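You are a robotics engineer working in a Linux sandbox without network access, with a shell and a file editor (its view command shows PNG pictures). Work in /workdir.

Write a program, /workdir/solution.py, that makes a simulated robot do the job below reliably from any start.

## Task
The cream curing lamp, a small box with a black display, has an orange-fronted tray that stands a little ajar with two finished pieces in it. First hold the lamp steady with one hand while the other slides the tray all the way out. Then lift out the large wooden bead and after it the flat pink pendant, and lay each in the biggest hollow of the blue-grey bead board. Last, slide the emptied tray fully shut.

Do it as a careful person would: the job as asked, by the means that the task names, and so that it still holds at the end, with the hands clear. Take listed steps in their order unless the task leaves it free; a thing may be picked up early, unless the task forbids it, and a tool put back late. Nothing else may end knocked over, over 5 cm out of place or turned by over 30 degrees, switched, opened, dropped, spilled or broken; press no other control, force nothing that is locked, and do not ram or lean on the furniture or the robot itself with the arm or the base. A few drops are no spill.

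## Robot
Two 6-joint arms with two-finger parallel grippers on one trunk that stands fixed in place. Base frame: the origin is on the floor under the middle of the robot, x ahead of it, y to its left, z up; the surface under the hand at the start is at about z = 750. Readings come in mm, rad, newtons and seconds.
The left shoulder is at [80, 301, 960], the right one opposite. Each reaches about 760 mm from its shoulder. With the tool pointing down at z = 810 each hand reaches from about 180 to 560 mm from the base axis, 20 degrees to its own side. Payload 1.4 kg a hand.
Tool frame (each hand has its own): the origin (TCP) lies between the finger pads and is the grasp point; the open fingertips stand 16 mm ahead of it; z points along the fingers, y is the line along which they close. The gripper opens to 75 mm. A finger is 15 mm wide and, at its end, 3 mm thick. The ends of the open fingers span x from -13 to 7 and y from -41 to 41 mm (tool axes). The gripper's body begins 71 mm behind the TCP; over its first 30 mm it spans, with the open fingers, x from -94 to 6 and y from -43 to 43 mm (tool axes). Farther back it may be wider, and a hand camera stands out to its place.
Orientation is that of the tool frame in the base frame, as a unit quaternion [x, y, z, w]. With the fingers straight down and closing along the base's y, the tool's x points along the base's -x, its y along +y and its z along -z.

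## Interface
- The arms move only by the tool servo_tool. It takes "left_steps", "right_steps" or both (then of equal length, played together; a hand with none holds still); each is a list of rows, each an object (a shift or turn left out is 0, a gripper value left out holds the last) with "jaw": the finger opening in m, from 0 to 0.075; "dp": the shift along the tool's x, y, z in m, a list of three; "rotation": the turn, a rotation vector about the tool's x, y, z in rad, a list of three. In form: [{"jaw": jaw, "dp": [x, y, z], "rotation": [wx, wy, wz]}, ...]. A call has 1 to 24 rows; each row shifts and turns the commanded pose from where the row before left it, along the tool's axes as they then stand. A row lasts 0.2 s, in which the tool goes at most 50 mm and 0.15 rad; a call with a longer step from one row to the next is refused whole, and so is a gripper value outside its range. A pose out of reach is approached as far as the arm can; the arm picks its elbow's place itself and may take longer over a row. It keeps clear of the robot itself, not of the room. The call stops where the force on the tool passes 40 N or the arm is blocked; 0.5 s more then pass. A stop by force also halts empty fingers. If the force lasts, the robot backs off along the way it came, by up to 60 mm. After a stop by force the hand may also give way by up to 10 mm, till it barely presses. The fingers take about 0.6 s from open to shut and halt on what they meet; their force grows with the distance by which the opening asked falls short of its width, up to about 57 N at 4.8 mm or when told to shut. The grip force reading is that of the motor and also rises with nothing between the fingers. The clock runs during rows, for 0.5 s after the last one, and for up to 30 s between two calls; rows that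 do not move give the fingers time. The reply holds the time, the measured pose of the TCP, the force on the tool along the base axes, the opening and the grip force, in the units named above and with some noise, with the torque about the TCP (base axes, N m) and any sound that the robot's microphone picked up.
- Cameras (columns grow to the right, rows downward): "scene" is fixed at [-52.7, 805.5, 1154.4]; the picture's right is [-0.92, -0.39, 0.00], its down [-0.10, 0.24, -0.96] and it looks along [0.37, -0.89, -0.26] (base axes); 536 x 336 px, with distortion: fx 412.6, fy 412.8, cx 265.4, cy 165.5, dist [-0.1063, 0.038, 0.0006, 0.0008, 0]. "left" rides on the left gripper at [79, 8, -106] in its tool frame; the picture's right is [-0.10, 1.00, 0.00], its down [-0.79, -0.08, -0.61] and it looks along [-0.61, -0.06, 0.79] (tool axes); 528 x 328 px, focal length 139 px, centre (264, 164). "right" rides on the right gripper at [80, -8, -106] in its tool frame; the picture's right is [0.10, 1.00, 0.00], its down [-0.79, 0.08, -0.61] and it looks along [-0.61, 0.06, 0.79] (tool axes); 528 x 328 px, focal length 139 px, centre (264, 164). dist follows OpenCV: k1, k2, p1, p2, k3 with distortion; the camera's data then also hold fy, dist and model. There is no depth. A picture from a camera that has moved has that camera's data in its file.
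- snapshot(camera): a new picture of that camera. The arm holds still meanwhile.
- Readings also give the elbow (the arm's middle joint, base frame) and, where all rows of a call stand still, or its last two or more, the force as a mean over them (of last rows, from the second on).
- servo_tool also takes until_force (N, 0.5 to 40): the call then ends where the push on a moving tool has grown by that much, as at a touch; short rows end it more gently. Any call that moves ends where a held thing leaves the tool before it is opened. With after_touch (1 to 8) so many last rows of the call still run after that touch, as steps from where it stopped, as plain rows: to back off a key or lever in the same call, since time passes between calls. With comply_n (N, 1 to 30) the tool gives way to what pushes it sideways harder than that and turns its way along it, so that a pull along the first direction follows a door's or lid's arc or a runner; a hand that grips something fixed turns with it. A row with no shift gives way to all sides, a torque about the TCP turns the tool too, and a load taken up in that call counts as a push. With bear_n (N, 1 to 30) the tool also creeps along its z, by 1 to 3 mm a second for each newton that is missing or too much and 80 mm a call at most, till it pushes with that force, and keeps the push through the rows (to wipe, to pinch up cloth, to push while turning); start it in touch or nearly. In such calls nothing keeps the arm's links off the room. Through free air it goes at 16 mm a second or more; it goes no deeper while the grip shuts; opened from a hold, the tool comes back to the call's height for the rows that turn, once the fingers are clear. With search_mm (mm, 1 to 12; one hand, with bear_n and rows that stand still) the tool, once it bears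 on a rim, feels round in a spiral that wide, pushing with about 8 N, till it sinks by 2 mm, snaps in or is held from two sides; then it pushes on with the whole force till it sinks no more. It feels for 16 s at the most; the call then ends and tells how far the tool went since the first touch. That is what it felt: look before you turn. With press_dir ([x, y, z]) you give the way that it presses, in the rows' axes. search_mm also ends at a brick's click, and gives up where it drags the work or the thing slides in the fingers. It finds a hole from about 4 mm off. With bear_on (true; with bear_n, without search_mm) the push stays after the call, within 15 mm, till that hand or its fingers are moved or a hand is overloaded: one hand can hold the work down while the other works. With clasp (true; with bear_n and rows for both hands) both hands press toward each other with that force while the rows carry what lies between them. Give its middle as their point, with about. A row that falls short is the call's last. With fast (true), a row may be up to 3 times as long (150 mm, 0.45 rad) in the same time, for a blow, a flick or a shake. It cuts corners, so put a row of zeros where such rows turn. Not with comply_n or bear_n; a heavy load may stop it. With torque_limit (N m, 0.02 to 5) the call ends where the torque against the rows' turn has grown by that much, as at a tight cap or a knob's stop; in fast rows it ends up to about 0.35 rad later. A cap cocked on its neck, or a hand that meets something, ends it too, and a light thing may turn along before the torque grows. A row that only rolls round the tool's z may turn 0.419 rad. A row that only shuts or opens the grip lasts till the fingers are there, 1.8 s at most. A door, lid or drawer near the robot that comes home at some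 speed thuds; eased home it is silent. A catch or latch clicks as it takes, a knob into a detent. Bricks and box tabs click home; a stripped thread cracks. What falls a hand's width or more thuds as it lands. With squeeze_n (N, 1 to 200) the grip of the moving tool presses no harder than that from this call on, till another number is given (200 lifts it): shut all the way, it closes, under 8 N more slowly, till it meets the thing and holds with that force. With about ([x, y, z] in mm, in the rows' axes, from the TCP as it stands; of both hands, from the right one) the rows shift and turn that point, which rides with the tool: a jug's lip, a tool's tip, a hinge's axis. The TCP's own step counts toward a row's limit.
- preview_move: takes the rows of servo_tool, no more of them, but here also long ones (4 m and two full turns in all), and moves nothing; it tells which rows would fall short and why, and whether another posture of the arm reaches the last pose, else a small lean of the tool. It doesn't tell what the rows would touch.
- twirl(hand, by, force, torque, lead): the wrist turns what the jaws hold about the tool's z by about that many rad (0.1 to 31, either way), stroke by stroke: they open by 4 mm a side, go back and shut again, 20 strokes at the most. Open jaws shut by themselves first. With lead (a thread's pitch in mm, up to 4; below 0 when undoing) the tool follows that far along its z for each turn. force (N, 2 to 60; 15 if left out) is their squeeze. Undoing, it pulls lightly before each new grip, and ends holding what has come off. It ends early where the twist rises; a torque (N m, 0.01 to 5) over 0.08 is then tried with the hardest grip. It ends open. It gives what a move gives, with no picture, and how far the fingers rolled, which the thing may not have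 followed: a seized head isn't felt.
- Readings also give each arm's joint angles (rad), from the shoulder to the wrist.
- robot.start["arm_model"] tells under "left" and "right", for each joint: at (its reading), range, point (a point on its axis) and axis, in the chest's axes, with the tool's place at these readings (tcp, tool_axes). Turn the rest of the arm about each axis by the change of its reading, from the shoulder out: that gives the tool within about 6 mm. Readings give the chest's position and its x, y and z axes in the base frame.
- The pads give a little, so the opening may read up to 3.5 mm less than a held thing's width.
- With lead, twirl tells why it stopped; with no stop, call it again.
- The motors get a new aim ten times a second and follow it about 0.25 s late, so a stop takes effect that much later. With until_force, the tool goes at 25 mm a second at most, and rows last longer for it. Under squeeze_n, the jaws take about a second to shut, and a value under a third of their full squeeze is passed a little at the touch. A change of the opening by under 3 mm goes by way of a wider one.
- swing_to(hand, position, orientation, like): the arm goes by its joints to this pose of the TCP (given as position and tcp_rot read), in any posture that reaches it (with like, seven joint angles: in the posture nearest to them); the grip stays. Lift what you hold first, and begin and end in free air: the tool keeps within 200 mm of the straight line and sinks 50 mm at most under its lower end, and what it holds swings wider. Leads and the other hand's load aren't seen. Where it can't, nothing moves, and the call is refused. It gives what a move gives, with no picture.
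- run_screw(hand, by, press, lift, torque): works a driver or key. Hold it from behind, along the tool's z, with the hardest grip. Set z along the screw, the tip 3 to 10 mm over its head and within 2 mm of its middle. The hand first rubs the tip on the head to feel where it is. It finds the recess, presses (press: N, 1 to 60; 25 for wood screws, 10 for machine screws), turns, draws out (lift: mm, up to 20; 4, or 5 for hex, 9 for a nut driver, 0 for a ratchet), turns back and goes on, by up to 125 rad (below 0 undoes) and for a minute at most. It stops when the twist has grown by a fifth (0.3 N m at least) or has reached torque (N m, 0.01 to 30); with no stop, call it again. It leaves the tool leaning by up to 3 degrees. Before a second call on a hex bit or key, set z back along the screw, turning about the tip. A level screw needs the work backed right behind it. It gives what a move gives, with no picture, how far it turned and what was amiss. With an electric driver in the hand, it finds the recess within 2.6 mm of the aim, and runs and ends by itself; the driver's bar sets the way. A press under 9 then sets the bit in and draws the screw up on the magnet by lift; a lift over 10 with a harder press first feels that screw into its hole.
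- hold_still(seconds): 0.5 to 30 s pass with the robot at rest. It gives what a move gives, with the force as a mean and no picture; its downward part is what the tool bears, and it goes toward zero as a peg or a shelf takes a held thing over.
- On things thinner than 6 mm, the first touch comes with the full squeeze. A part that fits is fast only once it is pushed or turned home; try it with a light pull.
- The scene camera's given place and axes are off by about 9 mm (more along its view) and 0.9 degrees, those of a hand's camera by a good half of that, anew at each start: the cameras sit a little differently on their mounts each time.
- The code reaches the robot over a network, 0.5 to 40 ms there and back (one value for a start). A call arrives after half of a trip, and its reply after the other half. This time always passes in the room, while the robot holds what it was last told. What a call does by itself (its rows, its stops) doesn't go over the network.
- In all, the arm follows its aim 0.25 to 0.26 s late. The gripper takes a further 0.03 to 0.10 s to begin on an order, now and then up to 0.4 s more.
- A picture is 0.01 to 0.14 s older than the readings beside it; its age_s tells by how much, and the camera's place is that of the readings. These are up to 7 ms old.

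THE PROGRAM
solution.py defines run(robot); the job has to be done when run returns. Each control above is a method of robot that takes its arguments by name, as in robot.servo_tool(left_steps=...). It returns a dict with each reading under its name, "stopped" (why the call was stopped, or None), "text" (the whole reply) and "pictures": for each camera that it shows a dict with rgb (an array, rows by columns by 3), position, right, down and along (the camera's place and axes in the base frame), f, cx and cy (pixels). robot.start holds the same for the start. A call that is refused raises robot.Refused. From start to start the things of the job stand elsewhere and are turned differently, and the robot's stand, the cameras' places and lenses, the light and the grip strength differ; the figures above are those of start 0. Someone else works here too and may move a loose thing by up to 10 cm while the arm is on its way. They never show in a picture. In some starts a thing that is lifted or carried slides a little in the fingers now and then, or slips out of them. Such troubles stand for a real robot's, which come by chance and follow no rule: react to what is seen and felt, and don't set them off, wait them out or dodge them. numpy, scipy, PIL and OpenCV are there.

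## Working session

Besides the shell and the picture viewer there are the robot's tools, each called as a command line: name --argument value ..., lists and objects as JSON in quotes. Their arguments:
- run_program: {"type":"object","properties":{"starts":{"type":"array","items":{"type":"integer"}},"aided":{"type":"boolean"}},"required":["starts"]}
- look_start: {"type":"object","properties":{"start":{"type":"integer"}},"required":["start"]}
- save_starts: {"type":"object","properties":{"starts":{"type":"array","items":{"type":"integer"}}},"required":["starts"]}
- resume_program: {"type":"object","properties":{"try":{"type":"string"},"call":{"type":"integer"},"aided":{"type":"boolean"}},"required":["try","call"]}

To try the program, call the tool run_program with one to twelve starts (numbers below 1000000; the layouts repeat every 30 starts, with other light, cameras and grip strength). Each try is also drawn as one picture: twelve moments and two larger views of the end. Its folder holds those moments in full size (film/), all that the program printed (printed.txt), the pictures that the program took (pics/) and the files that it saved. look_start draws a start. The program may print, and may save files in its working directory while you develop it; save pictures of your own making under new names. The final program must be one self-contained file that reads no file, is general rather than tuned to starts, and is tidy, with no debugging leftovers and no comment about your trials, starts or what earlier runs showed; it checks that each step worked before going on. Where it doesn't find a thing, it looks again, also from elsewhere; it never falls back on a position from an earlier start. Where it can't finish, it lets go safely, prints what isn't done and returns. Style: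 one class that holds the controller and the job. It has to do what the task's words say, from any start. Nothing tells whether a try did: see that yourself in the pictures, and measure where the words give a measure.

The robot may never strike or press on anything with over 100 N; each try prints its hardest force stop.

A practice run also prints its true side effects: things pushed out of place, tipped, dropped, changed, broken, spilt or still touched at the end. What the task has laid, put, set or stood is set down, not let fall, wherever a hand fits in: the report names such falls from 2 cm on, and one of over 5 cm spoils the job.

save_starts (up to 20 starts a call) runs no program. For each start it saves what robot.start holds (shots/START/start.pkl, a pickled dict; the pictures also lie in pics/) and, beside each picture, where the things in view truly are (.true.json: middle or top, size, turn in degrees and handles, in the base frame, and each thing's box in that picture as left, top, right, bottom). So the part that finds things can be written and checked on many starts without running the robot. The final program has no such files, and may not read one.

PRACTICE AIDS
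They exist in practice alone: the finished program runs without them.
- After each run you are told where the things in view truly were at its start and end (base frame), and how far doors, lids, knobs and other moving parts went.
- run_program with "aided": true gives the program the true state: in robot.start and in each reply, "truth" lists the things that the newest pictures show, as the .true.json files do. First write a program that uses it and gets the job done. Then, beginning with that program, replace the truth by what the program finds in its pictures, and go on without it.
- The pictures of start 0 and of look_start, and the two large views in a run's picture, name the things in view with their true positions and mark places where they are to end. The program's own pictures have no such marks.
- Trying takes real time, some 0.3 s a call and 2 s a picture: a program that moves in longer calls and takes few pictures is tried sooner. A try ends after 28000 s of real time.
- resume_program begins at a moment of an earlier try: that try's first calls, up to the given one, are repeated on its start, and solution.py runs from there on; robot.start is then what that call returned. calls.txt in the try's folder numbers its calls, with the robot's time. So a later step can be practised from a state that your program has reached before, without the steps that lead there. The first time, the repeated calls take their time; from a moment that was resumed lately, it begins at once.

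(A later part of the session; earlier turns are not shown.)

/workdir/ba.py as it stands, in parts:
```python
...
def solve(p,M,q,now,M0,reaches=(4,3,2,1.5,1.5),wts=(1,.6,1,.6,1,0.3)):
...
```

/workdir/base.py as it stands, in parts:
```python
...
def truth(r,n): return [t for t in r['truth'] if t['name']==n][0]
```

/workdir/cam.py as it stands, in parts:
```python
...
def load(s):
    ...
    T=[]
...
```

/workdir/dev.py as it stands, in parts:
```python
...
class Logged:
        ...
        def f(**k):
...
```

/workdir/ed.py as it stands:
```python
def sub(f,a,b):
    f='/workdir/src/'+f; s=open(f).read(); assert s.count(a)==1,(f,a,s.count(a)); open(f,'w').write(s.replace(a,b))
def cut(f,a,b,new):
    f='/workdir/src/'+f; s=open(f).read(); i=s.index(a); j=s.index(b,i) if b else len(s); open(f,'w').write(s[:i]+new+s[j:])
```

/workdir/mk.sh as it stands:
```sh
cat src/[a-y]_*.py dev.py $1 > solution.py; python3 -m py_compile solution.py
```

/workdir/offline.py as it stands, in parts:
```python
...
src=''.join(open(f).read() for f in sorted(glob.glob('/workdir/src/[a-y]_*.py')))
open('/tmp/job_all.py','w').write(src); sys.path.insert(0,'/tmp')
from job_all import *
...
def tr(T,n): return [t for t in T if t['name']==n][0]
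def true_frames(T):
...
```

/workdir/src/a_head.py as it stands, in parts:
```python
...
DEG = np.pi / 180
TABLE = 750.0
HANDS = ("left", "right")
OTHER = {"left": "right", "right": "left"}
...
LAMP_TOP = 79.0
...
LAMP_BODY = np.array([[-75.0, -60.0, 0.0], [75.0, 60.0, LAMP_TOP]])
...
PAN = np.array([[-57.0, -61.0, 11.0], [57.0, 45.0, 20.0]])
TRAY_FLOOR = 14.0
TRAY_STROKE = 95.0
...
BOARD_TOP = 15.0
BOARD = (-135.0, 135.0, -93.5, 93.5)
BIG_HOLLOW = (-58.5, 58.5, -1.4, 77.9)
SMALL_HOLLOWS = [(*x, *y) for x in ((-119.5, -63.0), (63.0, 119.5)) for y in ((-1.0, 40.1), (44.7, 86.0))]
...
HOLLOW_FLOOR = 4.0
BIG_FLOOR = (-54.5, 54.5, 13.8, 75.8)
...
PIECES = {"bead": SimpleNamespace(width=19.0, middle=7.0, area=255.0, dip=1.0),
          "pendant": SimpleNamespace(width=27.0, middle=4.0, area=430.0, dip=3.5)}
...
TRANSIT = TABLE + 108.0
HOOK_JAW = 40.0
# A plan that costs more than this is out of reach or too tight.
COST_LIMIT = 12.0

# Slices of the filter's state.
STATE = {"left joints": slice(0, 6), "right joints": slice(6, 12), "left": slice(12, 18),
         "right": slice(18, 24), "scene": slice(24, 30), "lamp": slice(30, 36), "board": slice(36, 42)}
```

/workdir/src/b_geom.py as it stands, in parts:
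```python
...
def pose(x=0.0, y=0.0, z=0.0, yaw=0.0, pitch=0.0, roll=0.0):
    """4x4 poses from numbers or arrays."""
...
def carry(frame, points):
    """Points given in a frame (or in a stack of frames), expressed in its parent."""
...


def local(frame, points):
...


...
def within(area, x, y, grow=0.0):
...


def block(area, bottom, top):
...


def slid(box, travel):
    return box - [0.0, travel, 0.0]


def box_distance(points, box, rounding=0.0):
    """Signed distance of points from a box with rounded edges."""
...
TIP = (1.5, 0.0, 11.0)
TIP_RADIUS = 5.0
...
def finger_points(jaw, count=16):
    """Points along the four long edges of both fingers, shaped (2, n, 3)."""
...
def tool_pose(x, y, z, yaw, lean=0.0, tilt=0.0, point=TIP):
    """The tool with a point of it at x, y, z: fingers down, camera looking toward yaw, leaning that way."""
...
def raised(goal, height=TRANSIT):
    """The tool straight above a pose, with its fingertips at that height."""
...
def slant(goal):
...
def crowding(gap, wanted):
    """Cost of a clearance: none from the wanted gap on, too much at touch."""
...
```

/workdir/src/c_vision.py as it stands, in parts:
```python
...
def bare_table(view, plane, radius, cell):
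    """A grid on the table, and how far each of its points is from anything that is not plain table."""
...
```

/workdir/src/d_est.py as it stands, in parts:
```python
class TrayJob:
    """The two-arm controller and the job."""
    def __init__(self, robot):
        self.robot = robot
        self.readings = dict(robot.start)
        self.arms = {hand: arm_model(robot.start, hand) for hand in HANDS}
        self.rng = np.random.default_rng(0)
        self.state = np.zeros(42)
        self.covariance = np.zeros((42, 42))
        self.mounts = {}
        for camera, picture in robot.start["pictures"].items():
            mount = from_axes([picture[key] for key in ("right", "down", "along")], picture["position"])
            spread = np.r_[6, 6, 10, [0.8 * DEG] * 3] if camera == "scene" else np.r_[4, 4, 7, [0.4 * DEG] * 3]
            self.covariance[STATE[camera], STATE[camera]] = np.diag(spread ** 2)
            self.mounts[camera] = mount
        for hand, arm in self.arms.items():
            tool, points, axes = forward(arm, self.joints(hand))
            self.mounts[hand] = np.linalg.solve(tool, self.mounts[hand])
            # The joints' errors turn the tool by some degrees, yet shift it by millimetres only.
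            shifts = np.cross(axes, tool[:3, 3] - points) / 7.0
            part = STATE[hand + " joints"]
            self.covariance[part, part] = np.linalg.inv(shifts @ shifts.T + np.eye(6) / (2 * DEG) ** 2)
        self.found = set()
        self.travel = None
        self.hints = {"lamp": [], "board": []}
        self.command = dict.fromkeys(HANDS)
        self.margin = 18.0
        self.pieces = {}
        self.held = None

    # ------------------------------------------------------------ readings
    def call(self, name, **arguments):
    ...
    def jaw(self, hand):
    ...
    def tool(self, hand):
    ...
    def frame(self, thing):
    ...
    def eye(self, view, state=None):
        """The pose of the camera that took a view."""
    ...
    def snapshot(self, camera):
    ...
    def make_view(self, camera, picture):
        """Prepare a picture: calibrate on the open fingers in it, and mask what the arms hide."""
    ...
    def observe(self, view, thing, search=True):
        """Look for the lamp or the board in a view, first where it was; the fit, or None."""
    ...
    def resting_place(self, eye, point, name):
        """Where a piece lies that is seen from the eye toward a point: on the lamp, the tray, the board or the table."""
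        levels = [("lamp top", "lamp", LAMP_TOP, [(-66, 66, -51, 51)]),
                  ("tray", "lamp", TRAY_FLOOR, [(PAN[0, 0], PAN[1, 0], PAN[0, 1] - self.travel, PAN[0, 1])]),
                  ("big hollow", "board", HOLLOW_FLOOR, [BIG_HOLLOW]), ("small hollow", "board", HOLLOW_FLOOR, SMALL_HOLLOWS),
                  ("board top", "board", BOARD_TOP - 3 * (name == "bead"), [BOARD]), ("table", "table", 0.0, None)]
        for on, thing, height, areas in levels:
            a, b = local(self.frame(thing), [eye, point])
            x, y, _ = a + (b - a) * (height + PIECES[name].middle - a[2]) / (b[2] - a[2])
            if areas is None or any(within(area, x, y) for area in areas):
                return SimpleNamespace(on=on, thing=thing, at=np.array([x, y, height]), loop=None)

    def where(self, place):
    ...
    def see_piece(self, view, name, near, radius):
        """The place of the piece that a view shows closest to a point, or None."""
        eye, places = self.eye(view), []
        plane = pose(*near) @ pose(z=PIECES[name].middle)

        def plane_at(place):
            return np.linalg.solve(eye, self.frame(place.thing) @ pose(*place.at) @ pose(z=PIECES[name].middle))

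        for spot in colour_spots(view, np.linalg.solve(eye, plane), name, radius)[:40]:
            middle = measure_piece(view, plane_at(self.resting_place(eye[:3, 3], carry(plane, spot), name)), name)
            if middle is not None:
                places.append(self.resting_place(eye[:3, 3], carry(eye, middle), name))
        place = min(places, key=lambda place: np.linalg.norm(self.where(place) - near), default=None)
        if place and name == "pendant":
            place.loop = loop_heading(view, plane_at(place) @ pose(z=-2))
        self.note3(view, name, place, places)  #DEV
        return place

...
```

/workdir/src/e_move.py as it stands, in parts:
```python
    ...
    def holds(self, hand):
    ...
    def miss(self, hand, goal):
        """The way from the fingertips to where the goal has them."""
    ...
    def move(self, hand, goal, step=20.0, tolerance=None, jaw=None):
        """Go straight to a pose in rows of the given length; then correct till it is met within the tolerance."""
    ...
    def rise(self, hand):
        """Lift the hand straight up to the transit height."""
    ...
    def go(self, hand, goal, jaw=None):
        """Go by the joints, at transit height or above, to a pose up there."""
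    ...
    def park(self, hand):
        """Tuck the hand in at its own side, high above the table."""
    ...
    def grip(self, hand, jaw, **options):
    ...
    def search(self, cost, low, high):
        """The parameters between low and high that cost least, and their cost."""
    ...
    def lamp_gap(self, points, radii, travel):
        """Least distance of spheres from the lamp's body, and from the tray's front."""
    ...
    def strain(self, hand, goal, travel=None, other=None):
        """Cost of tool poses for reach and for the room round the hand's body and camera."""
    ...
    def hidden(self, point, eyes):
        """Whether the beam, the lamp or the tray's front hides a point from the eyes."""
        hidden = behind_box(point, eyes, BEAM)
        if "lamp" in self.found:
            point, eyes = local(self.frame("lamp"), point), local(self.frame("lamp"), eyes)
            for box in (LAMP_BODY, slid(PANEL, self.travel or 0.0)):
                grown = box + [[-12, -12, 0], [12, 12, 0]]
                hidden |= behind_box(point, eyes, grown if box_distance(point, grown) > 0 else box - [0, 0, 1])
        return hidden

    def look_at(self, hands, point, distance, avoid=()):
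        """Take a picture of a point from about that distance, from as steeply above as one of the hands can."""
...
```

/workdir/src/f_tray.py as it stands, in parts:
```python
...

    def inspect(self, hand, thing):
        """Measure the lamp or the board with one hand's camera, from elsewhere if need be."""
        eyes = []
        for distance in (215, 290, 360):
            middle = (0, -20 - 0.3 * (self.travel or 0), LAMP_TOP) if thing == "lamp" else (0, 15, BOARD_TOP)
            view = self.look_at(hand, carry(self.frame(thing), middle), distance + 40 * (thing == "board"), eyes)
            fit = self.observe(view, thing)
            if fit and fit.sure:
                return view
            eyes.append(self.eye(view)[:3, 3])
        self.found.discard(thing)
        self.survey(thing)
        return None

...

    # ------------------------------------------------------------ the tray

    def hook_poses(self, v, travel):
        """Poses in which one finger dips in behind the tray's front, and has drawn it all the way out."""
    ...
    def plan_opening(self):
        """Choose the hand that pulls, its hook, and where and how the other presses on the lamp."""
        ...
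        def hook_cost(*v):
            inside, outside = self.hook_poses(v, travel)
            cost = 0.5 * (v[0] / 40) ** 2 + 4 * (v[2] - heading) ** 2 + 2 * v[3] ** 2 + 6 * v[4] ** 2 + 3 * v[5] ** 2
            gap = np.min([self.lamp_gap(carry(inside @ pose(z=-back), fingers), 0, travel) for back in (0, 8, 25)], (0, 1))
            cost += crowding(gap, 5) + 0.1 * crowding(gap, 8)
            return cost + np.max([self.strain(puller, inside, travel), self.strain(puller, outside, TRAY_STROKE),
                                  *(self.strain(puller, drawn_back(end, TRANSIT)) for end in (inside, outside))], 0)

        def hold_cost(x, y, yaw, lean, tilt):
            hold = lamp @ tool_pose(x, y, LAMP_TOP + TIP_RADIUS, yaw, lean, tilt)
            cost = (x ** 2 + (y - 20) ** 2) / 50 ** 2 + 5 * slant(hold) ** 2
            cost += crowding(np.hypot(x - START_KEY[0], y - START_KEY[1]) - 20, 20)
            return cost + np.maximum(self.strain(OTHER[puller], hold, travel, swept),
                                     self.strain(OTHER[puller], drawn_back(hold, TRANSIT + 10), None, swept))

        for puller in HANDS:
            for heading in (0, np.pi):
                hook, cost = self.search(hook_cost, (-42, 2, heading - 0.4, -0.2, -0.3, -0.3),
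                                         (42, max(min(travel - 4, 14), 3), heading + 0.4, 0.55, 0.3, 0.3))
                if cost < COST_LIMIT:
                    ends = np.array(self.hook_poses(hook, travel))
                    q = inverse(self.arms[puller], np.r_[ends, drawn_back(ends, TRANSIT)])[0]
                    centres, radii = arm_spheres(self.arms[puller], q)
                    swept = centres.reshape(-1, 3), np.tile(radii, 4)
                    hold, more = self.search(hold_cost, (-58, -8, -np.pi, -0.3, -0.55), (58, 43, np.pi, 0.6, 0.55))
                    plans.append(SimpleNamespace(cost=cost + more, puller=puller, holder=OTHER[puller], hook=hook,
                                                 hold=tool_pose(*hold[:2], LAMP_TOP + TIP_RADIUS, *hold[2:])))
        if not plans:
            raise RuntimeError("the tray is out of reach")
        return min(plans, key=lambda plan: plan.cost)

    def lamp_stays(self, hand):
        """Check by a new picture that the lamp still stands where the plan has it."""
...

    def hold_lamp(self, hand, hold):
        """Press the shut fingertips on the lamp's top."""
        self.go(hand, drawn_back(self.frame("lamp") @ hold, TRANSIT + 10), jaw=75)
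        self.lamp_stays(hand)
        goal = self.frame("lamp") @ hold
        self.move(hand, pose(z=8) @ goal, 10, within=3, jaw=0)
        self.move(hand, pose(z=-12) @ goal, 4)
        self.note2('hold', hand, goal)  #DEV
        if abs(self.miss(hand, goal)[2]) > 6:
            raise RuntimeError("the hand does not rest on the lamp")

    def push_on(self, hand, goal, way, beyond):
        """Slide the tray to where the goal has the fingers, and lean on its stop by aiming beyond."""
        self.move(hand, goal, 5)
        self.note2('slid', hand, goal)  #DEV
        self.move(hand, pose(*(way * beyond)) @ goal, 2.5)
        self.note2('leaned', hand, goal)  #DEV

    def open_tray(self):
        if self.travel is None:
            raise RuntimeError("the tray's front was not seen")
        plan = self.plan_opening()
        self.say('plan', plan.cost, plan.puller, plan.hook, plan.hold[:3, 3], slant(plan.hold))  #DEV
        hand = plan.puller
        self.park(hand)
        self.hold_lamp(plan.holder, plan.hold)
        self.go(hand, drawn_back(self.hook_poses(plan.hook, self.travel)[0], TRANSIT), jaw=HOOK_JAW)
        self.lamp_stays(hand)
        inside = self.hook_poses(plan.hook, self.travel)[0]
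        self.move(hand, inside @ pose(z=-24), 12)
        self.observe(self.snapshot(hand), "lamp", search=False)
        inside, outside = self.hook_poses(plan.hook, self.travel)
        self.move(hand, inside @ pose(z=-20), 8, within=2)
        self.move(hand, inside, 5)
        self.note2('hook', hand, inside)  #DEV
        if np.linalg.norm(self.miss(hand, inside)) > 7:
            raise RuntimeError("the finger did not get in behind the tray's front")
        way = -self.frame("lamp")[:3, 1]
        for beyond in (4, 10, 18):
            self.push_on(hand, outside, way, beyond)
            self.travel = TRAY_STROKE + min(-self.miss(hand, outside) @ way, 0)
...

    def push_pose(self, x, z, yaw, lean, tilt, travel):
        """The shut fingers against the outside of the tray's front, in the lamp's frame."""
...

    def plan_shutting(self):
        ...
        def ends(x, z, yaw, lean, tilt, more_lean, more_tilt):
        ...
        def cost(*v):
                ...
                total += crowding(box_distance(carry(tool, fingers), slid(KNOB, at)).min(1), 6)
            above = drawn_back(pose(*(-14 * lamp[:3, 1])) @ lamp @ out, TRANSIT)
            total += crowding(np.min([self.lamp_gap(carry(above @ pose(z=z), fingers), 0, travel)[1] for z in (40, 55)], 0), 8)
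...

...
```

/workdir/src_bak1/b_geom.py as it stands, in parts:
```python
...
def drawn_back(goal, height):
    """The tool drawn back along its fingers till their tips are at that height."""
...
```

```bash
cd /workdir && python3 - <<'E'
from ed import *
s=open('/workdir/src/f_tray.py').read()
s=s.replace('drawn_back(end, TRANSIT)','raised(end)').replace('drawn_back(hold, TRANSIT + 10)','raised(hold, TRANSIT + 10)').replace('drawn_back(ends, TRANSIT)','raised(ends)')
s=s.replace('carry(inside @ pose(z=-back), fingers), 0, travel) for back in (0, 8, 25)]','carry(pose(z=up) @ inside, fingers), 0, travel) for up in (0, 8, 25)]')
open('/workdir/src/f_tray.py','w').write(s)
cut('f_tray.py','    def inspect(self','    # ------------------------------------------------------------ the tray','''    def free_hands(self):
        return [hand for hand in HANDS if not self.holds(hand)]

    def survey(self, thing):
        """Search the table for the lamp or the board, first where a picture hinted at it."""
        spots = [(430, 100), (450, -160), (300, -350), (560, 180), (560, -20), (300, 330), (500, -380), (300, 0)]
        spots.sort(key=lambda spot: spot[1] * (1 if thing == "board" else -1))
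        eyes = []
        for spot in spots + spots[:4]:
            if thing in self.found:
                return
            score, hint = max(self.hints[thing], key=lambda hint: hint[0], default=(0, None))
            self.hints[thing].clear()
            point = hint if score > 8 and len(eyes) % 3 < 2 else np.array([*spot, TABLE])
            view = self.look_at(self.free_hands(), point, 340, eyes)
            eyes.append(self.eye(view)[:3, 3])
            self.observe(view, thing)
        if thing not in self.found:
            raise RuntimeError(f"the {thing} was not found")

    def inspect(self, thing, hands=None):
        """Measure the board, or the lamp and its tray, from close by; look from elsewhere if need be."""
        eyes = []
        for distance in (215, 280, 340, 240):
            self.survey(thing)
            middle = (0, -25 - 0.35 * self.travel, LAMP_TOP + 1) if thing == "lamp" else (0, 15, BOARD_TOP)
            view = self.look_at(hands or self.free_hands(), carry(self.frame(thing), middle),
                                distance + 40 * (thing == "board"), eyes)
            eyes.append(self.eye(view)[:3, 3])
            fit = self.observe(view, thing)
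            if fit and fit.sure and (thing == "board" or fit.travel is not None or hands):
                return
            if not fit and len(eyes) == 3:
                self.found.discard(thing)
        raise RuntimeError(f"the {thing} was not seen clearly")

    def find_things(self):
        views = [self.make_view(camera, picture) for camera, picture in self.first_pictures.items()]
        self.first_pictures = {}
        for thing in ("lamp", "board"):
            for view in views:
                self.observe(view, thing)
        self.inspect("board")
        # Both hands work at the lamp, so both cameras have to have seen it.
        for hand in ("right", "left"):
            self.inspect("lamp", [hand])
        return True

    def stays(self, thing, hand):
        """Check by a new picture that the lamp or the board still stands where the plan has it."""
        marks = np.array([[-60, 0, 0], [60, 0, 0]])
        before = carry(self.frame(thing), marks)
        if not any(self.observe(self.snapshot(camera), thing) for camera in (hand, "scene", OTHER[hand])):
            raise RuntimeError(f"the {thing} is not to be seen where it was")
        if np.linalg.norm(carry(self.frame(thing), marks) - before, axis=1).max() > 15:
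            raise RuntimeError(f"the {thing} is no longer where it was")

''')
cut('f_tray.py','    def lamp_stays(self','    def push_pose','''    def hold_lamp(self, hand, hold):
        """Press the shut fingertips on the lamp's top."""
        self.go(hand, raised(self.frame("lamp") @ hold, TRANSIT + 10), jaw=75)
        self.stays("lamp", hand)
        goal = self.frame("lamp") @ hold
        self.move(hand, pose(z=8) @ goal, 10, tolerance=3, jaw=0)
        self.move(hand, pose(z=-12) @ goal, 4)
        self.note2('hold', hand, goal)  #DEV
        if abs(self.miss(hand, goal)[2]) > 6:
            raise RuntimeError("the hand does not rest on the lamp")

    def push_on(self, hand, goal, way, beyond):
        """Slide the tray to where the goal has the fingers, and lean on its stop by aiming beyond."""
        self.move(hand, goal, 5)
        self.move(hand, pose(*(way * beyond)) @ goal, 2.5)
        self.note2('leaned', hand, goal)  #DEV

    def pull_tray(self):
        """Hold the lamp with one hand, and draw the tray out with a finger of the other."""
        plan = self.plan_opening()
        self.say('plan', plan.cost, plan.puller, plan.hook, plan.hold[:3, 3], slant(plan.hold))  #DEV
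        hand = plan.puller
        self.park(hand)
        self.hold_lamp(plan.holder, plan.hold)
        self.go(hand, raised(self.hook_poses(plan.hook, self.travel)[0]), jaw=HOOK_JAW)
        self.stays("lamp", hand)
        self.move(hand, pose(z=24) @ self.hook_poses(plan.hook, self.travel)[0], 12)
        self.observe(self.snapshot(hand), "lamp", search=False)
        inside, outside = self.hook_poses(plan.hook, self.travel)
        self.move(hand, pose(z=20) @ inside, 8, tolerance=2)
        self.move(hand, inside, 5)
        self.note2('hook', hand, inside)  #DEV
        if np.linalg.norm(self.miss(hand, inside)) > 7:
            raise RuntimeError("the finger did not get in behind the tray's front")
        way = -self.frame("lamp")[:3, 1]
        for beyond in (9, 18):
            self.push_on(hand, outside, way, beyond)
            if self.miss(hand, outside) @ way < 1:
                break
        self.travel = TRAY_STROKE
        self.move(hand, pose(*(-6 * way)) @ outside, 3)
        self.rise(hand)
        self.move(plan.holder, pose(z=10) @ self.frame("lamp") @ plan.hold, 4)
        self.rise(plan.holder)
        self.park(plan.holder)

    def open_tray(self):
        """Pull the tray out unless it is seen to be; true in that case."""
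        self.inspect("lamp")
        if self.travel > TRAY_STROKE - 2.5:
            return True
        self.pull_tray()
        return False

''')
cut('f_tray.py','''            above = drawn_back(pose(*(-14''',None,'''            return total + np.max([self.strain(hand, lamp @ pose(y=-14) @ out, travel), self.strain(hand, lamp @ shut, 0),
                                   *(self.strain(hand, raised(lamp @ pose(y=-14) @ end)) for end in (out, shut))], 0)

        for hand in HANDS:
            v, total = self.search(cost, (-48, 30, -np.pi, -0.25, -0.45, -0.3, -0.3), (48, 46, np.pi, 0.5, 0.45, 0.3, 0.3))
            plans.append((total, hand, *ends(*v)))
            self.say('shut plan', total, hand, v)  #DEV
        total, *plan = min(plans, key=lambda plan: plan[0])
        if total > COST_LIMIT:
            raise RuntimeError("the tray's front is out of reach")
        return plan

    def push_tray(self):
        """Ease the tray home with the shut fingers."""
        hand, out, shut = self.plan_shutting()
        self.park(OTHER[hand])
        clear = pose(y=-14)
        self.go(hand, raised(self.frame("lamp") @ clear @ out), jaw=75)
        self.stays("lamp", hand)
        lamp = self.frame("lamp")
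        self.move(hand, pose(z=32) @ lamp @ clear @ out, 12, tolerance=4, jaw=0)
        self.move(hand, lamp @ clear @ out, 8)
        self.note2('front', hand, lamp @ clear @ out)  #DEV
        if self.miss(hand, lamp @ clear @ out)[2] < -8:
            raise RuntimeError("the fingers did not get down before the tray's front")
        self.travel = 0.0
        for beyond in (9, 16, 24):
            self.push_on(hand, lamp @ shut, lamp[:3, 1], beyond)
            self.observe(self.snapshot(hand), "lamp", search=False)
            if self.travel < 0.8 and self.miss(hand, lamp @ shut) @ lamp[:3, 1] < 1:
                break
        self.move(hand, lamp @ clear @ shut, 5)
        self.rise(hand)

    def shut_tray(self):
        """Push the tray in unless it is seen to be shut; true in that case."""
        self.inspect("lamp")
        if self.travel < 1.2:
            return True
        self.push_tray()
        return False

    def note2(self, *a): pass  #DEV
    def say(self, *a): pass  #DEV
''')
sub('d_est.py','''        self.travel = None
''','''        self.travel = 0.0
        self.first_pictures = robot.start["pictures"]
''')
sub('d_est.py','''        self.held = None
''','''        self.laid = set()
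        self.held = None
''')
sub('e_move.py','self.travel or 0.0','self.travel')
sub('a_head.py','''HOOK_JAW = 40.0
''','''HOOK_JAW = 40.0
SQUEEZE = 20.0
LEANS = np.linspace(-0.1, 0.6, 8)
''')
E
cat > src/g_piece.py <<'E'

    # ------------------------------------------------------------ the pieces

    def look_for(self, name, around, distance, radius, eyes):
        """Look at a place, and note the pieces that show round it; true if the named one does."""
        view = self.look_at(self.free_hands(), self.where(around), distance, eyes)
        eyes.append(self.eye(view)[:3, 3])
        for thing in ("lamp", "board"):
            self.observe(view, thing, search=thing == around.thing)
        seen = {each: self.see_piece(view, each, self.where(around), radius if each == name else 60) for each in PIECES}
        self.pieces.update({each: place for each, place in seen.items() if place})
        return seen[name] is not None

    def find_piece(self, name):
        """Look for a piece where it was last, then in the tray and the hollow, then farther and farther round."""
        tray = resting("tray", "lamp", 0, -10 - self.travel, TRAY_FLOOR)
        last, eyes = self.pieces.get(name, tray), []
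        if self.look_for(name, last, 200, 70, eyes):
            return self.pieces[name]
        x, y, _ = self.where(last)
        rings = [(x + out * np.cos(angle), y + out * np.sin(angle)) for out in (150, 320) for angle in np.arange(6) * 60 * DEG]
        for around in [last, tray, resting("big hollow", "board", 0, 45, HOLLOW_FLOOR)] + [
                resting("table", "table", x, y, 0) for x, y in rings if 150 < x < 750 and abs(y) < 650]:
            if self.look_for(name, around, 270, 200, eyes) and self.look_for(name, self.pieces[name], 200, 30, []):
                return self.pieces[name]
        self.pieces[name] = last
        raise RuntimeError(f"the {name} was not found")

    def grasp(self, place, yaw, lean, lift=0.0):
        """The tool with its fingertips on either side of a place, so far above what the piece rests on."""
        x, y, z = self.where(place)
        return tool_pose(x, y, z + TIP_RADIUS + lift, yaw, lean)

    def finger_room(self, name, place, points):
        """Least distance of finger points from all that stands higher than a place."""
        gaps = [np.full(points.shape[:-2], 99.0)]
        if place.on != "lamp top":
            gaps += self.lamp_gap(points, 0, self.travel)
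        if place.on == "tray":
            x, _, z = np.moveaxis(local(self.frame("lamp"), points), -1, 0)
            gaps.append(np.maximum(PAN[1, 0] - 3 - np.abs(x), z - PAN[1, 2]).min(-1))
        if place.on in ("big hollow", "small hollow", "table"):
            points_there = local(self.frame("board"), points)
            inside = [-box_distance(points_there, block(area, -99, 99)) for area in [BIG_HOLLOW, *SMALL_HOLLOWS]]
            gaps.append(np.max([box_distance(points_there, block(BOARD, 0, BOARD_TOP)), *inside], 0).min(-1))
        for other in set(self.pieces) - {name}:
            centre = self.where(self.pieces[other]) + [0, 0, 4]
            gaps.append(np.linalg.norm(points - centre, axis=-1).min(-1) - PIECES[other].width / 2)
        return np.min(gaps, 0)

    def grasps(self, hand, name, places):
        """The ways for a hand to have a piece between its fingers at the places: the best heading for each lean."""
        found = []
        for place in places:
            point = self.where(place)
            x, y = point[:2] - self.arms[hand].base
            turns = np.arange(-110, 111, 10)[:, None] * DEG
            yaws = np.arctan2(y, x) + turns
            goal = self.grasp(place, yaws, LEANS)
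            cost = np.maximum(self.strain(hand, goal, self.travel), self.strain(hand, raised(goal)))
            cost += 1.5 * LEANS ** 2 + 0.2 * turns ** 2
            fingers = carry(goal, finger_points(PIECES[name].width + 16).reshape(-1, 3))
            cost += 0.35 * crowding(np.maximum(self.finger_room(name, place, fingers), -1), 8)
            for above in (raised(goal), pose(z=30) @ goal):
                cost += 0.7 * self.hidden(point + [0, 0, 4], (above @ self.mounts[hand])[..., :3, 3])
            if place.loop is not None:
                loop = self.frame(place.thing)[:3, :2] @ [np.cos(place.loop), np.sin(place.loop)]
                cost += 25 * np.maximum(np.abs(goal[..., :3, 1] @ loop) - 0.65, 0) ** 2
            found += [SimpleNamespace(cost=cost[k, j], hand=hand, place=place, yaw=yaws[k, 0], lean=LEANS[j])
                      for j, k in enumerate(cost.argmin(0))]
        return found

    def hollow_places(self, name):
        """Places on the big hollow's floor that leave room for, or are clear of, the other piece."""
        other = next((self.where(place) for each, place in self.pieces.items() if each != name and place.on == "big hollow"), None)
        places = [resting("big hollow", "board", x, 44, HOLLOW_FLOOR) for x in (-30, -20, 20, 30)]
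        return [place for place in places if other is None or np.linalg.norm(self.where(place) - other) > 34]

    def relay_places(self):
        """Bare spots of the table that both hands reach."""
        view = self.look_at(self.free_hands(), np.array([400.0, 0.0, TABLE]), 330)
        self.observe(view, "lamp", search=False)
        grid, room = bare_table(view, np.linalg.solve(self.eye(view), pose(400, 0, TABLE)), 240, 2.5)
        points, room = grid[::4, ::4] + [400, 0, TABLE], room[::4, ::4]
        for thing, box in (("lamp", LAMP_BODY + [[0, -25 - self.travel, 0], [0, 0, 0]]), ("board", block(BOARD, 0, BOARD_TOP))):
            room = np.minimum(room, box_distance(local(self.frame(thing), points), box))
        reach = np.max([np.linalg.norm(points[..., :2] - arm.base, axis=-1) for arm in self.arms.values()], 0)
        score = np.where((room > 32) & (points[..., 0] > 240), np.minimum(room, 60) - 0.25 * np.maximum(reach, 470), -np.inf)
        places = []
        while len(places) < 4 and np.isfinite(score.max()):
            best = points.reshape(-1, 3)[score.argmax()]
            places.append(resting("table", "table", *best[:2], 0))
            score[np.linalg.norm(points - best, axis=-1) < 45] = -np.inf
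        return places

    def pair(self, picks, lays):
        """The cheapest pick and lay that one hand can join without tilting the piece much; None if all cost too much."""
        pairs = [(pick.cost + lay.cost + 12 * (pick.lean - lay.lean) ** 2, pick, lay) for pick in picks for lay in lays
                 if pick.hand == lay.hand and abs(pick.lean - lay.lean) < 0.35 and max(pick.cost, lay.cost) < COST_LIMIT]
        return min(pairs, key=lambda pair: pair[0])[1:] if pairs else None

    def plan_carry(self, name):
        """How to pick a piece up, and the spot of the table for a change of hands if no hand reaches both ends."""
        picks = [pick for hand in HANDS for pick in self.grasps(hand, name, [self.pieces[name]])]
        lays = [lay for hand in HANDS for lay in self.grasps(hand, name, self.hollow_places(name))]
        direct = self.pair(picks, lays)
        if direct:
            self.say('direct', direct[0].hand, direct[0].cost, direct[0].lean, direct[1].cost, direct[1].lean)  #DEV
            return direct[0], []
        layer = min(lays, key=lambda lay: lay.cost).hand
        spots = [spot for spot in self.relay_places() if self.pair(self.grasps(layer, name, [spot]), lays)]
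        relay = self.pair(picks, self.grasps(OTHER[layer], name, spots))
        if not relay:
            raise RuntimeError(f"no hand can bring the {name} to the hollow")
        self.say('relay', relay[0].hand, relay[0].cost, relay[0].lean, relay[1].cost, relay[1].lean, relay[1].place.at)  #DEV
        return relay[0], [relay[1].place]

    def aim_anew(self, name, pick):
        """Correct a pick by a new picture of the hand's own camera; true if that shows the piece."""
        view, before = self.snapshot(pick.hand), self.where(pick.place)
        if pick.place.thing != "table":
            self.observe(view, pick.place.thing, search=False)
        place = self.see_piece(view, name, before, 24)
        if place is None and self.hidden(before + [0, 0, 4], self.eye(view)[:3, 3]):
            return False
        if place is None or np.linalg.norm(self.where(place) - before) > 14:
            raise RuntimeError(f"the {name} is no longer where it was")
        self.pieces[name] = pick.place = place
        return True

    def pick_up(self, name):
        pick, relay = self.plan_carry(name)
        hand, piece = pick.hand, PIECES[name]
        self.park(OTHER[hand])
        self.go(hand, raised(self.grasp(pick.place, pick.yaw, pick.lean)), jaw=75)
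        if not self.aim_anew(name, pick) and pick.place.thing != "table":
            self.stays(pick.place.thing, hand)
        self.move(hand, self.grasp(pick.place, pick.yaw, pick.lean, 32), 12, jaw=piece.width + 16)
        self.aim_anew(name, pick)
        self.move(hand, self.grasp(pick.place, pick.yaw, pick.lean, 18), 6, tolerance=1.5)
        goal = self.grasp(pick.place, pick.yaw, pick.lean)
        self.move(hand, pose(z=-piece.dip) @ goal, 4)
        if self.miss(hand, goal)[2] < -1.0:
            self.move(hand, pose(z=-piece.dip - 3) @ goal, 2)
        self.note2('pick', hand, goal)  #DEV
        self.laid.discard(name)
        self.grip(hand, 0, squeeze_n=SQUEEZE)
        self.note2('gripped', hand, goal)  #DEV
        if not 0.55 * piece.width < self.jaw(hand) < piece.width + 8:
            self.grip(hand, piece.width + 16)
            raise RuntimeError(f"the fingers missed the {name}")
        self.held = SimpleNamespace(name=name, hand=hand, lean=pick.lean, cost=0.0, elsewhere=relay or [pick.place])
        self.move(hand, self.grasp(pick.place, pick.yaw, pick.lean, 20), 5)
        self.rise(hand)
        self.check_hold()

    def check_hold(self):
        """If the fingers have shut on nothing, note that the piece has fallen from where the hand is."""
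        held = self.held
        if held and self.jaw(held.hand) < 0.4 * PIECES[held.name].width:
            x, y, _ = carry(self.tool(held.hand), TIP)
            self.pieces[held.name] = self.resting_place([x, y, TABLE + 999], [x, y, TABLE], held.name)
            self.held = None
            raise RuntimeError(f"the {held.name} slipped out of the fingers")

    def lay_down(self, places):
        """Set the held piece down at one of the places; false if the hand reaches none of them."""
        name, hand = self.held.name, self.held.hand
        plan = self.pair([self.held], self.grasps(hand, name, places))
        if plan is None:
            return False
        lay = plan[1]
        self.park(OTHER[hand])
        self.go(hand, raised(self.grasp(lay.place, lay.yaw, lay.lean)))
        if lay.place.thing != "table":
            self.stays(lay.place.thing, hand)
        self.move(hand, self.grasp(lay.place, lay.yaw, lay.lean, 36), 12)
        if lay.place.thing != "table" and not self.observe(self.snapshot(hand), lay.place.thing, search=False):
            self.stays(lay.place.thing, hand)
        self.move(hand, self.grasp(lay.place, lay.yaw, lay.lean, 20), 6, tolerance=2.5)
        goal = self.grasp(lay.place, lay.yaw, lay.lean)
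        self.move(hand, pose(z=-2.5) @ goal, 4)
        if self.miss(hand, goal)[2] < -1.5:
            self.move(hand, pose(z=-5) @ goal, 2)
        self.note2('lay', hand, goal)  #DEV
        self.check_hold()
        self.grip(hand, PIECES[name].width + 12)
        self.pieces[name], self.held = lay.place, None
        self.laid.add(name)
        self.move(hand, pose(z=20) @ goal, 6)
        self.rise(hand)
        return True

    def bring(self, name):
        """Take a piece toward the big hollow unless it has been laid there and is seen there; true in that case."""
        if self.held is None:
            place = self.find_piece(name)
            if name in self.laid and place.on == "big hollow" and within(BIG_FLOOR, *place.at[:2], -4):
                return True
            self.pick_up(name)
        else:
            self.inspect("board")
        if not self.lay_down(self.hollow_places(name)) and not self.lay_down(self.held.elsewhere):
            raise RuntimeError(f"there is nowhere to set the {name} down")
        return False

    # ------------------------------------------------------------ the job

    def recover(self):
        """After a trouble, let the arms come to rest and lift both hands clear."""
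        self.call("hold_still", seconds=1.5)
        for action in (self.check_hold, *(lambda hand=hand: self.rise(hand) for hand in HANDS)):
            self.attempt(action)

    def attempt(self, action, *arguments):
        """The action's result, or None after a trouble, which is told."""
        try:
            return action(*arguments)
        except (RuntimeError, self.robot.Refused) as trouble:
            print(f"Trouble: {trouble}.")
            return None

    def achieve(self, tries, step, *arguments):
        """Repeat a step, which looks first and acts if it must, till it finds its aim met."""
        for _ in range(tries):
            met = self.attempt(step, *arguments)
            if met:
                return True
            if met is None:
                self.recover()
        return False

    def run(self):
        steps = [("find the lamp and the board", 2, self.find_things), ("slide the tray out", 6, self.open_tray),
                 ("lay the bead in the big hollow", 12, self.bring, "bead"),
                 ("lay the pendant in the big hollow", 12, self.bring, "pendant"), ("shut the tray", 6, self.shut_tray),
                 *((f"see that the {name} still lies in the big hollow", 6, self.bring, name) for name in PIECES)]
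        while steps and self.achieve(*steps[0][1:]):
            steps.pop(0)
        if self.held:
            self.attempt(self.lay_down, self.held.elsewhere)
        for hand in HANDS:
            self.attempt(self.park, hand)
        print("Not done: " + "; ".join(step[0] for step in steps) + "." if steps else "The job is done.")
E
cat > src/z_tail.py <<'E'


def run(robot):
    TrayJob(robot).run()
E
python3 - <<'E'
from ed import *
sub('b_geom.py','''def slid(box, travel):''','''def resting(on, thing, x, y, z):
    """A place for a piece: what it lies on, and where in that thing's frame."""
    return SimpleNamespace(on=on, thing=thing, at=np.array([x, y, z], float), loop=None)


def slid(box, travel):''')
sub('d_est.py','SimpleNamespace(on=on, thing=thing, at=np.array([x, y, height]), loop=None)','resting(on, thing, x, y, height)')
E
cat > t5.py <<'E'
from offline import *
from cam import load
np.set_printoptions(precision=2)
def setup(s):
    d,T=load(s); F=true_frames(T); J=TrayJob(SimpleNamespace(start=d))
    for k in F: J.state[STATE[k]][:4]=*F[k][:3,3],np.arctan2(F[k][1,0],F[k][0,0]); J.found.add(k)
    if 'board' not in F:
        w=tr(T,'near bead board big well'); f=pose(*w['top'][:2],750,w['yaw']*DEG)@pose(y=-44.8); J.state[STATE['board']][:4]=*f[:3,3],w['yaw']*DEG; J.found.add('board')
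    J.travel=tr(T,'uv lamp tray')['now']; return J,T
if __name__=='__main__':
  for s in map(int,sys.argv[1:]):
    J,T=setup(s); t=time.time()
    try:
        p=J.plan_opening(); o='%.1f %s'%(p.cost,p.puller[0])
    except RuntimeError as e: o=str(e)
    J.travel=95; S=[]; J.say=lambda *a:S.append('%.1f'%a[1])
    try: J.plan_shutting()
    except RuntimeError as e: S.append(str(e))
    J.pieces={'bead':resting('tray','lamp',-22,-117,14),'pendant':resting('tray','lamp',15,-115,14)}; J.pieces['pendant'].loop=np.pi/2
    line=f'{s} open {o} shut {S}'
    for name in PIECES:
        picks=[p for h in HANDS for p in J.grasps(h,name,[J.pieces[name]])]; lays=[p for h in HANDS for p in J.grasps(h,name,J.hollow_places(name))]
        d=J.pair(picks,lays)
        line+=f' | {name} '+' '.join('%.1f'%min(p.cost for p in L if p.hand==h) for L in (picks,lays) for h in HANDS)+(' => %s %.1f/%.1f %.1f/%.1f'%(d[0].hand[0],d[0].cost,d[0].lean,d[1].cost,d[1].lean) if d else ' RELAY')
        J.pieces[name]=(d[1] if d else min(lays,key=lambda l:l.cost)).place
    print(line,'t%.1f'%(time.time()-t))
E
(OMP_NUM_THREADS=1 python3 t5.py $(seq 0 14) > /tmp/o1 2>&1 & OMP_NUM_THREADS=1 python3 t5.py $(seq 15 29) > /tmp/o2 2>&1; wait); cat /tmp/o1 /tmp/o2
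```

```text
0 open 1.2 r shut ['0.5', '5.4'] | bead 0.4 3.3 46.8 0.2 => r 3.3/0.6 0.5/0.5 | pendant 0.9 5.2 61.4 0.2 => r 5.2/0.4 0.2/0.4 t3.0
1 open 1.1 l shut ['6.3', '5.6'] | bead 0.5 14.3 0.5 0.0 => l 0.5/0.4 0.5/0.5 | pendant 0.8 28.5 1.7 0.0 => l 0.8/0.3 1.9/0.5 t3.3
2 open 0.3 l shut ['0.3', '2.1'] | bead 0.2 0.5 72.0 0.0 => r 0.5/0.3 0.1/0.3 | pendant 0.9 0.9 73.4 0.1 => r 0.9/0.3 0.2/0.3 t3.1
3 open 0.4 l shut ['0.2', '69.6'] | bead 0.0 117.5 0.5 0.5 => l 0.2/0.4 0.5/0.5 | pendant 1.1 86.3 1.3 0.5 => l 1.2/0.4 1.3/0.6 t2.8
4 open 0.4 l shut ['0.3', '0.5'] | bead 0.3 0.0 35.9 0.0 => r 0.0/0.1 0.0/0.1 | pendant 0.8 1.0 36.7 0.1 => r 1.0/0.2 0.3/0.1 t3.1
5 open 1.3 l shut ['0.5', '1.0'] | bead 0.7 0.8 185.7 0.0 => r 0.8/0.3 0.2/0.3 | pendant 2.6 0.8 224.0 1.6 => r 1.0/0.2 1.6/-0.1 t3.1
6 open 0.2 r shut ['0.2', '0.3'] | bead 0.1 0.2 0.2 0.0 => r 0.2/0.1 0.0/0.1 | pendant 0.9 0.9 0.2 0.1 => r 0.9/0.3 0.2/0.3 t3.3
7 open 3.1 l shut ['0.3', '1.6'] | bead 0.2 49.8 95.2 0.3 RELAY | pendant 0.8 22.0 99.9 1.1 RELAY t3.1
8 open 0.4 r shut ['0.2', '0.4'] | bead 0.2 0.2 0.5 0.0 => r 0.2/0.2 0.1/0.2 | pendant 0.9 0.9 0.5 0.0 => r 0.9/0.3 0.2/0.3 t3.3
9 open 0.2 r shut ['0.2', '0.4'] | bead 0.2 0.5 0.2 0.0 => r 0.5/-0.0 0.0/-0.0 | pendant 0.9 0.8 0.8 0.0 => r 0.8/0.3 0.2/0.3 t3.2
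10 open 0.6 l shut ['0.3', '0.3'] | bead 0.3 0.0 121.4 0.0 => r 0.0/0.1 0.0/0.1 | pendant 0.8 1.2 123.1 0.0 => r 1.3/0.2 0.1/0.2 t3.1
11 open 0.2 r shut ['0.2', '0.4'] | bead 0.4 0.9 0.5 0.1 => r 0.9/0.3 0.1/0.3 | pendant 0.9 0.8 1.7 0.1 => r 0.8/0.3 0.1/0.3 t3.2
12 open 2.1 l shut ['0.2', '2.6'] | bead 0.2 111.6 75.0 0.1 RELAY | pendant 0.9 69.2 130.8 0.2 RELAY t2.8
13 open 0.2 l shut ['0.2', '66.0'] | bead 0.1 109.0 83.5 0.1 RELAY | pendant 0.9 105.1 124.2 0.3 RELAY t2.7
14 open 1.0 r shut ['0.2', '0.3'] | bead 0.1 1.9 123.0 0.5 => r 1.9/0.3 0.8/0.4 | pendant 1.0 0.7 123.0 1.2 => r 0.9/0.4 1.2/0.6 t3.0
Traceback (most recent call last):
  File "/workdir/t5.py", line 12, in <module>
    J,T=setup(s); t=time.time()
        ~~~~~^^^
  File "/workdir/t5.py", line 5, in setup
    d,T=load(s); F=true_frames(T); J=TrayJob(SimpleNamespace(start=d))
                   ~~~~~~~~~~~^^^
  File "/workdir/offline.py", line 15, in true_frames
    if t: out[k]=pose(*t[0]['centre'][:2],750,t[0]['yaw']*DEG)
                 ^^^^
NameError: name 'pose' is not defined
```

```bash
cd /workdir && python3 - <<'E'
s=open('offline.py').read()
s=s.replace("open('/tmp/job_all.py','w').write(src); sys.path.insert(0,'/tmp')","os.makedirs(f'/tmp/j{os.getpid()}',exist_ok=True); open(f'/tmp/j{os.getpid()}/job_all.py','w').write(src); sys.path.insert(0,f'/tmp/j{os.getpid()}')")
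open('offline.py','w').write(s)
E
(OMP_NUM_THREADS=1 python3 t5.py $(seq 15 22) > /tmp/o1 2>&1 & OMP_NUM_THREADS=1 python3 t5.py $(seq 23 29) > /tmp/o2 2>&1; wait); cat /tmp/o1 /tmp/o2
cat > dev.py <<'E'


import pickle, traceback, builtins
np.set_printoptions(suppress=True, precision=1, linewidth=200)
DEVLOG=open('dev.txt','w')
def dprint(*a): builtins.print(*a,file=DEVLOG,flush=True)
def print(*a): builtins.print(*a); dprint('>>>',*a)
class Logged:
    def __init__(s, r): s.r=r; s.start=r.start; s.Refused=r.Refused; s.log=[('start',{},r.start)]; s.truth={}; s.now=[]; s.take(r.start)
    def take(s,r):
        if r.get('pictures'): s.now=r.get('truth',[]) or []
        for t in r.get('truth',[]) or []: s.truth[t['name']]=t
    def __getattr__(s,n):
        def f(**k):
            r=getattr(s.r,n)(**k); s.log.append((n,k,r)); s.take(r)
            if r.get('stopped') or 'sound' in r['text'] or 'short' in r['text']: dprint('  !!',len(s.log)-1,n,r.get('stopped'),[l for l in r['text'].split('\n') if not l.startswith(('left_','right_','chest','time','truth'))][:4])
            return r
        return f
class DevJob(TrayJob):
    def say(s,*a): dprint('[%d t%.0f]'%(len(s.robot.log)-1,s.readings['time_s']),*[round(float(x),1) if isinstance(x,float) else x for x in a])
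    def snap(s): return {'state':s.state.copy(),'travel':s.travel,'cov':s.covariance.copy(),'found':set(s.found)}
    def note(s,view,thing,fit):
        s.say('see',view.camera,thing,'OK' if fit else '--',' '.join('%.2f/%d/%.2f/d%.0f%s'%(f.quality,f.support,f.likeness,f.d2,'g'*int(f.grazing)) for f in s.fits if f is fit or f is s.fits[0]),*(('trav',fit and fit.travel and float(fit.travel),s.robot.truth.get('uv lamp tray',{}).get('now')) if thing=='lamp' else ()))
        s.robot.log.append(('state',{'thing':thing,'ok':bool(fit)},s.snap()))
    def note2(s,tag,hand,goal):
        s.say(tag,hand,'miss(lamp axes)',s.miss(hand,goal)@s.frame('lamp')[:3,:3],'F',np.array(s.readings[hand+'_contact_force'])@s.frame('lamp')[:3,:3],'slant',slant(goal)/DEG,'w',s.jaw(hand))
        s.robot.log.append(('note',{'tag':tag,'hand':hand},{'goal':goal,'tool':s.tool(hand),**s.snap()}))
    def note3(s,view,name,place,places,near,radius):
        T=[np.array(t['centre']) for t in s.robot.now if t['name']==('large wooden bead' if name=='bead' else 'resin pendant')]
        e=min([s.where(place)-t for t in T],key=np.linalg.norm) if place and T else None
        sh=[' '.join('%.2f'%x for x in h[1:]) for h in getattr(view,'shapes',[]) if h[0]==name]
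        s.say('piece',view.camera,name,*((place.on,place.at,'loop',place.loop and place.loop/DEG,'err',e,len(places)) if place else ('--',)),sh[:3])
        s.robot.log.append(('piece',{'name':name,'near':near,'radius':radius,'place':place and vars(place).copy()},s.snap()))
def run(robot):
    R=Logged(robot); J=DevJob(R)
    try: dev_main(J)
    except Exception: print(traceback.format_exc())
    finally: pickle.dump(R.log,open('log.pkl','wb'))
E
cat > m1.py <<'E'
def dev_main(J): J.run()
E
python3 - <<'E'
from ed import *
sub('d_est.py','self.note3(view, name, place, places)','self.note3(view, name, place, places, near, radius)')
E
sh mk.sh m1.py
```

```text
15 open 0.2 l shut ['0.2', '10.1'] | bead 0.0 1.2 1.5 0.0 => r 1.2/0.4 0.2/0.4 | pendant 1.0 0.8 1.5 0.0 => r 0.8/0.3 0.2/0.3 t3.2
16 open 1.9 r shut ['0.3', '0.5'] | bead 0.2 4.4 49.9 0.0 => r 4.4/0.6 0.5/0.5 | pendant 0.8 2.0 100.2 0.0 => r 2.0/0.4 0.2/0.4 t3.2
17 open 0.2 l shut ['0.2', '1.7'] | bead 0.0 0.7 40.9 0.2 => r 0.7/0.4 0.2/0.4 | pendant 1.1 0.9 76.0 0.3 => r 0.9/0.3 0.3/0.4 t3.1
18 open 1.3 r shut ['0.3', '0.4'] | bead 0.1 2.1 0.6 0.0 => l 0.5/0.4 0.6/0.5 | pendant 0.9 0.9 1.7 0.0 => r 0.9/0.4 0.2/0.4 t3.3
19 open 1.5 r shut ['0.3', '0.3'] | bead 0.2 1.1 1.2 0.0 => r 1.1/0.5 0.2/0.4 | pendant 0.8 1.0 1.2 0.0 => r 1.0/0.4 0.2/0.3 t3.4
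20 open 0.2 l shut ['0.2', '0.9'] | bead 0.0 0.3 30.1 0.0 => r 0.3/0.1 0.0/0.1 | pendant 1.0 0.8 31.6 0.1 => r 0.8/0.2 0.1/0.1 t3.2
21 open 0.2 r shut ['1.0', '0.3'] | bead 0.3 0.1 129.5 0.7 => r 0.4/0.4 0.7/0.5 | pendant 4.5 0.9 129.6 1.2 => r 1.0/0.4 1.2/0.6 t3.4
22 open 0.4 l shut ['0.2', '0.8'] | bead 0.0 0.4 55.0 0.1 => r 0.4/0.2 0.1/0.2 | pendant 1.0 0.8 57.3 0.2 => r 0.8/0.2 0.2/0.2 t3.1
23 open 0.3 l shut ['0.3', '0.7'] | bead 0.0 0.4 103.5 0.1 => r 0.4/0.1 0.2/-0.0 | pendant 1.0 0.8 154.1 6.0 => r 1.2/0.1 6.0/-0.1 t3.2
24 open 0.2 l shut ['0.3', '41.2'] | bead 0.0 40.4 0.1 0.0 => l 0.2/0.3 0.1/0.3 | pendant 1.1 32.9 0.4 0.1 => l 1.2/0.4 0.4/0.4 t2.9
25 open 2.6 l shut ['0.3', '0.5'] | bead 0.3 3.2 118.3 0.1 => r 3.2/0.6 0.5/0.5 | pendant 0.8 5.1 118.6 0.2 => r 5.1/0.5 0.2/0.4 t3.2
26 open 0.3 r shut ['0.2', '0.4'] | bead 0.1 0.3 0.1 0.0 => r 0.3/0.1 0.0/0.1 | pendant 0.9 0.8 0.2 0.1 => r 0.8/0.3 0.2/0.3 t3.4
27 open 0.2 l shut ['0.2', '0.9'] | bead 0.0 0.6 112.7 0.0 => r 0.6/0.3 0.2/0.3 | pendant 1.1 0.8 113.0 0.2 => r 0.8/0.2 0.5/0.2 t3.3
28 open 3.0 l shut ['0.3', '0.3'] | bead 0.4 1.3 1.2 0.0 => r 1.3/0.5 0.2/0.4 | pendant 0.8 2.4 41.5 0.0 => r 2.4/0.4 0.2/0.4 t3.2
29 open 0.2 r shut ['0.3', '0.3'] | bead 0.2 0.1 0.7 0.0 => r 0.1/0.1 0.0/0.1 | pendant 0.9 0.9 1.2 0.2 => r 0.9/0.3 0.2/0.3 t3.4
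```

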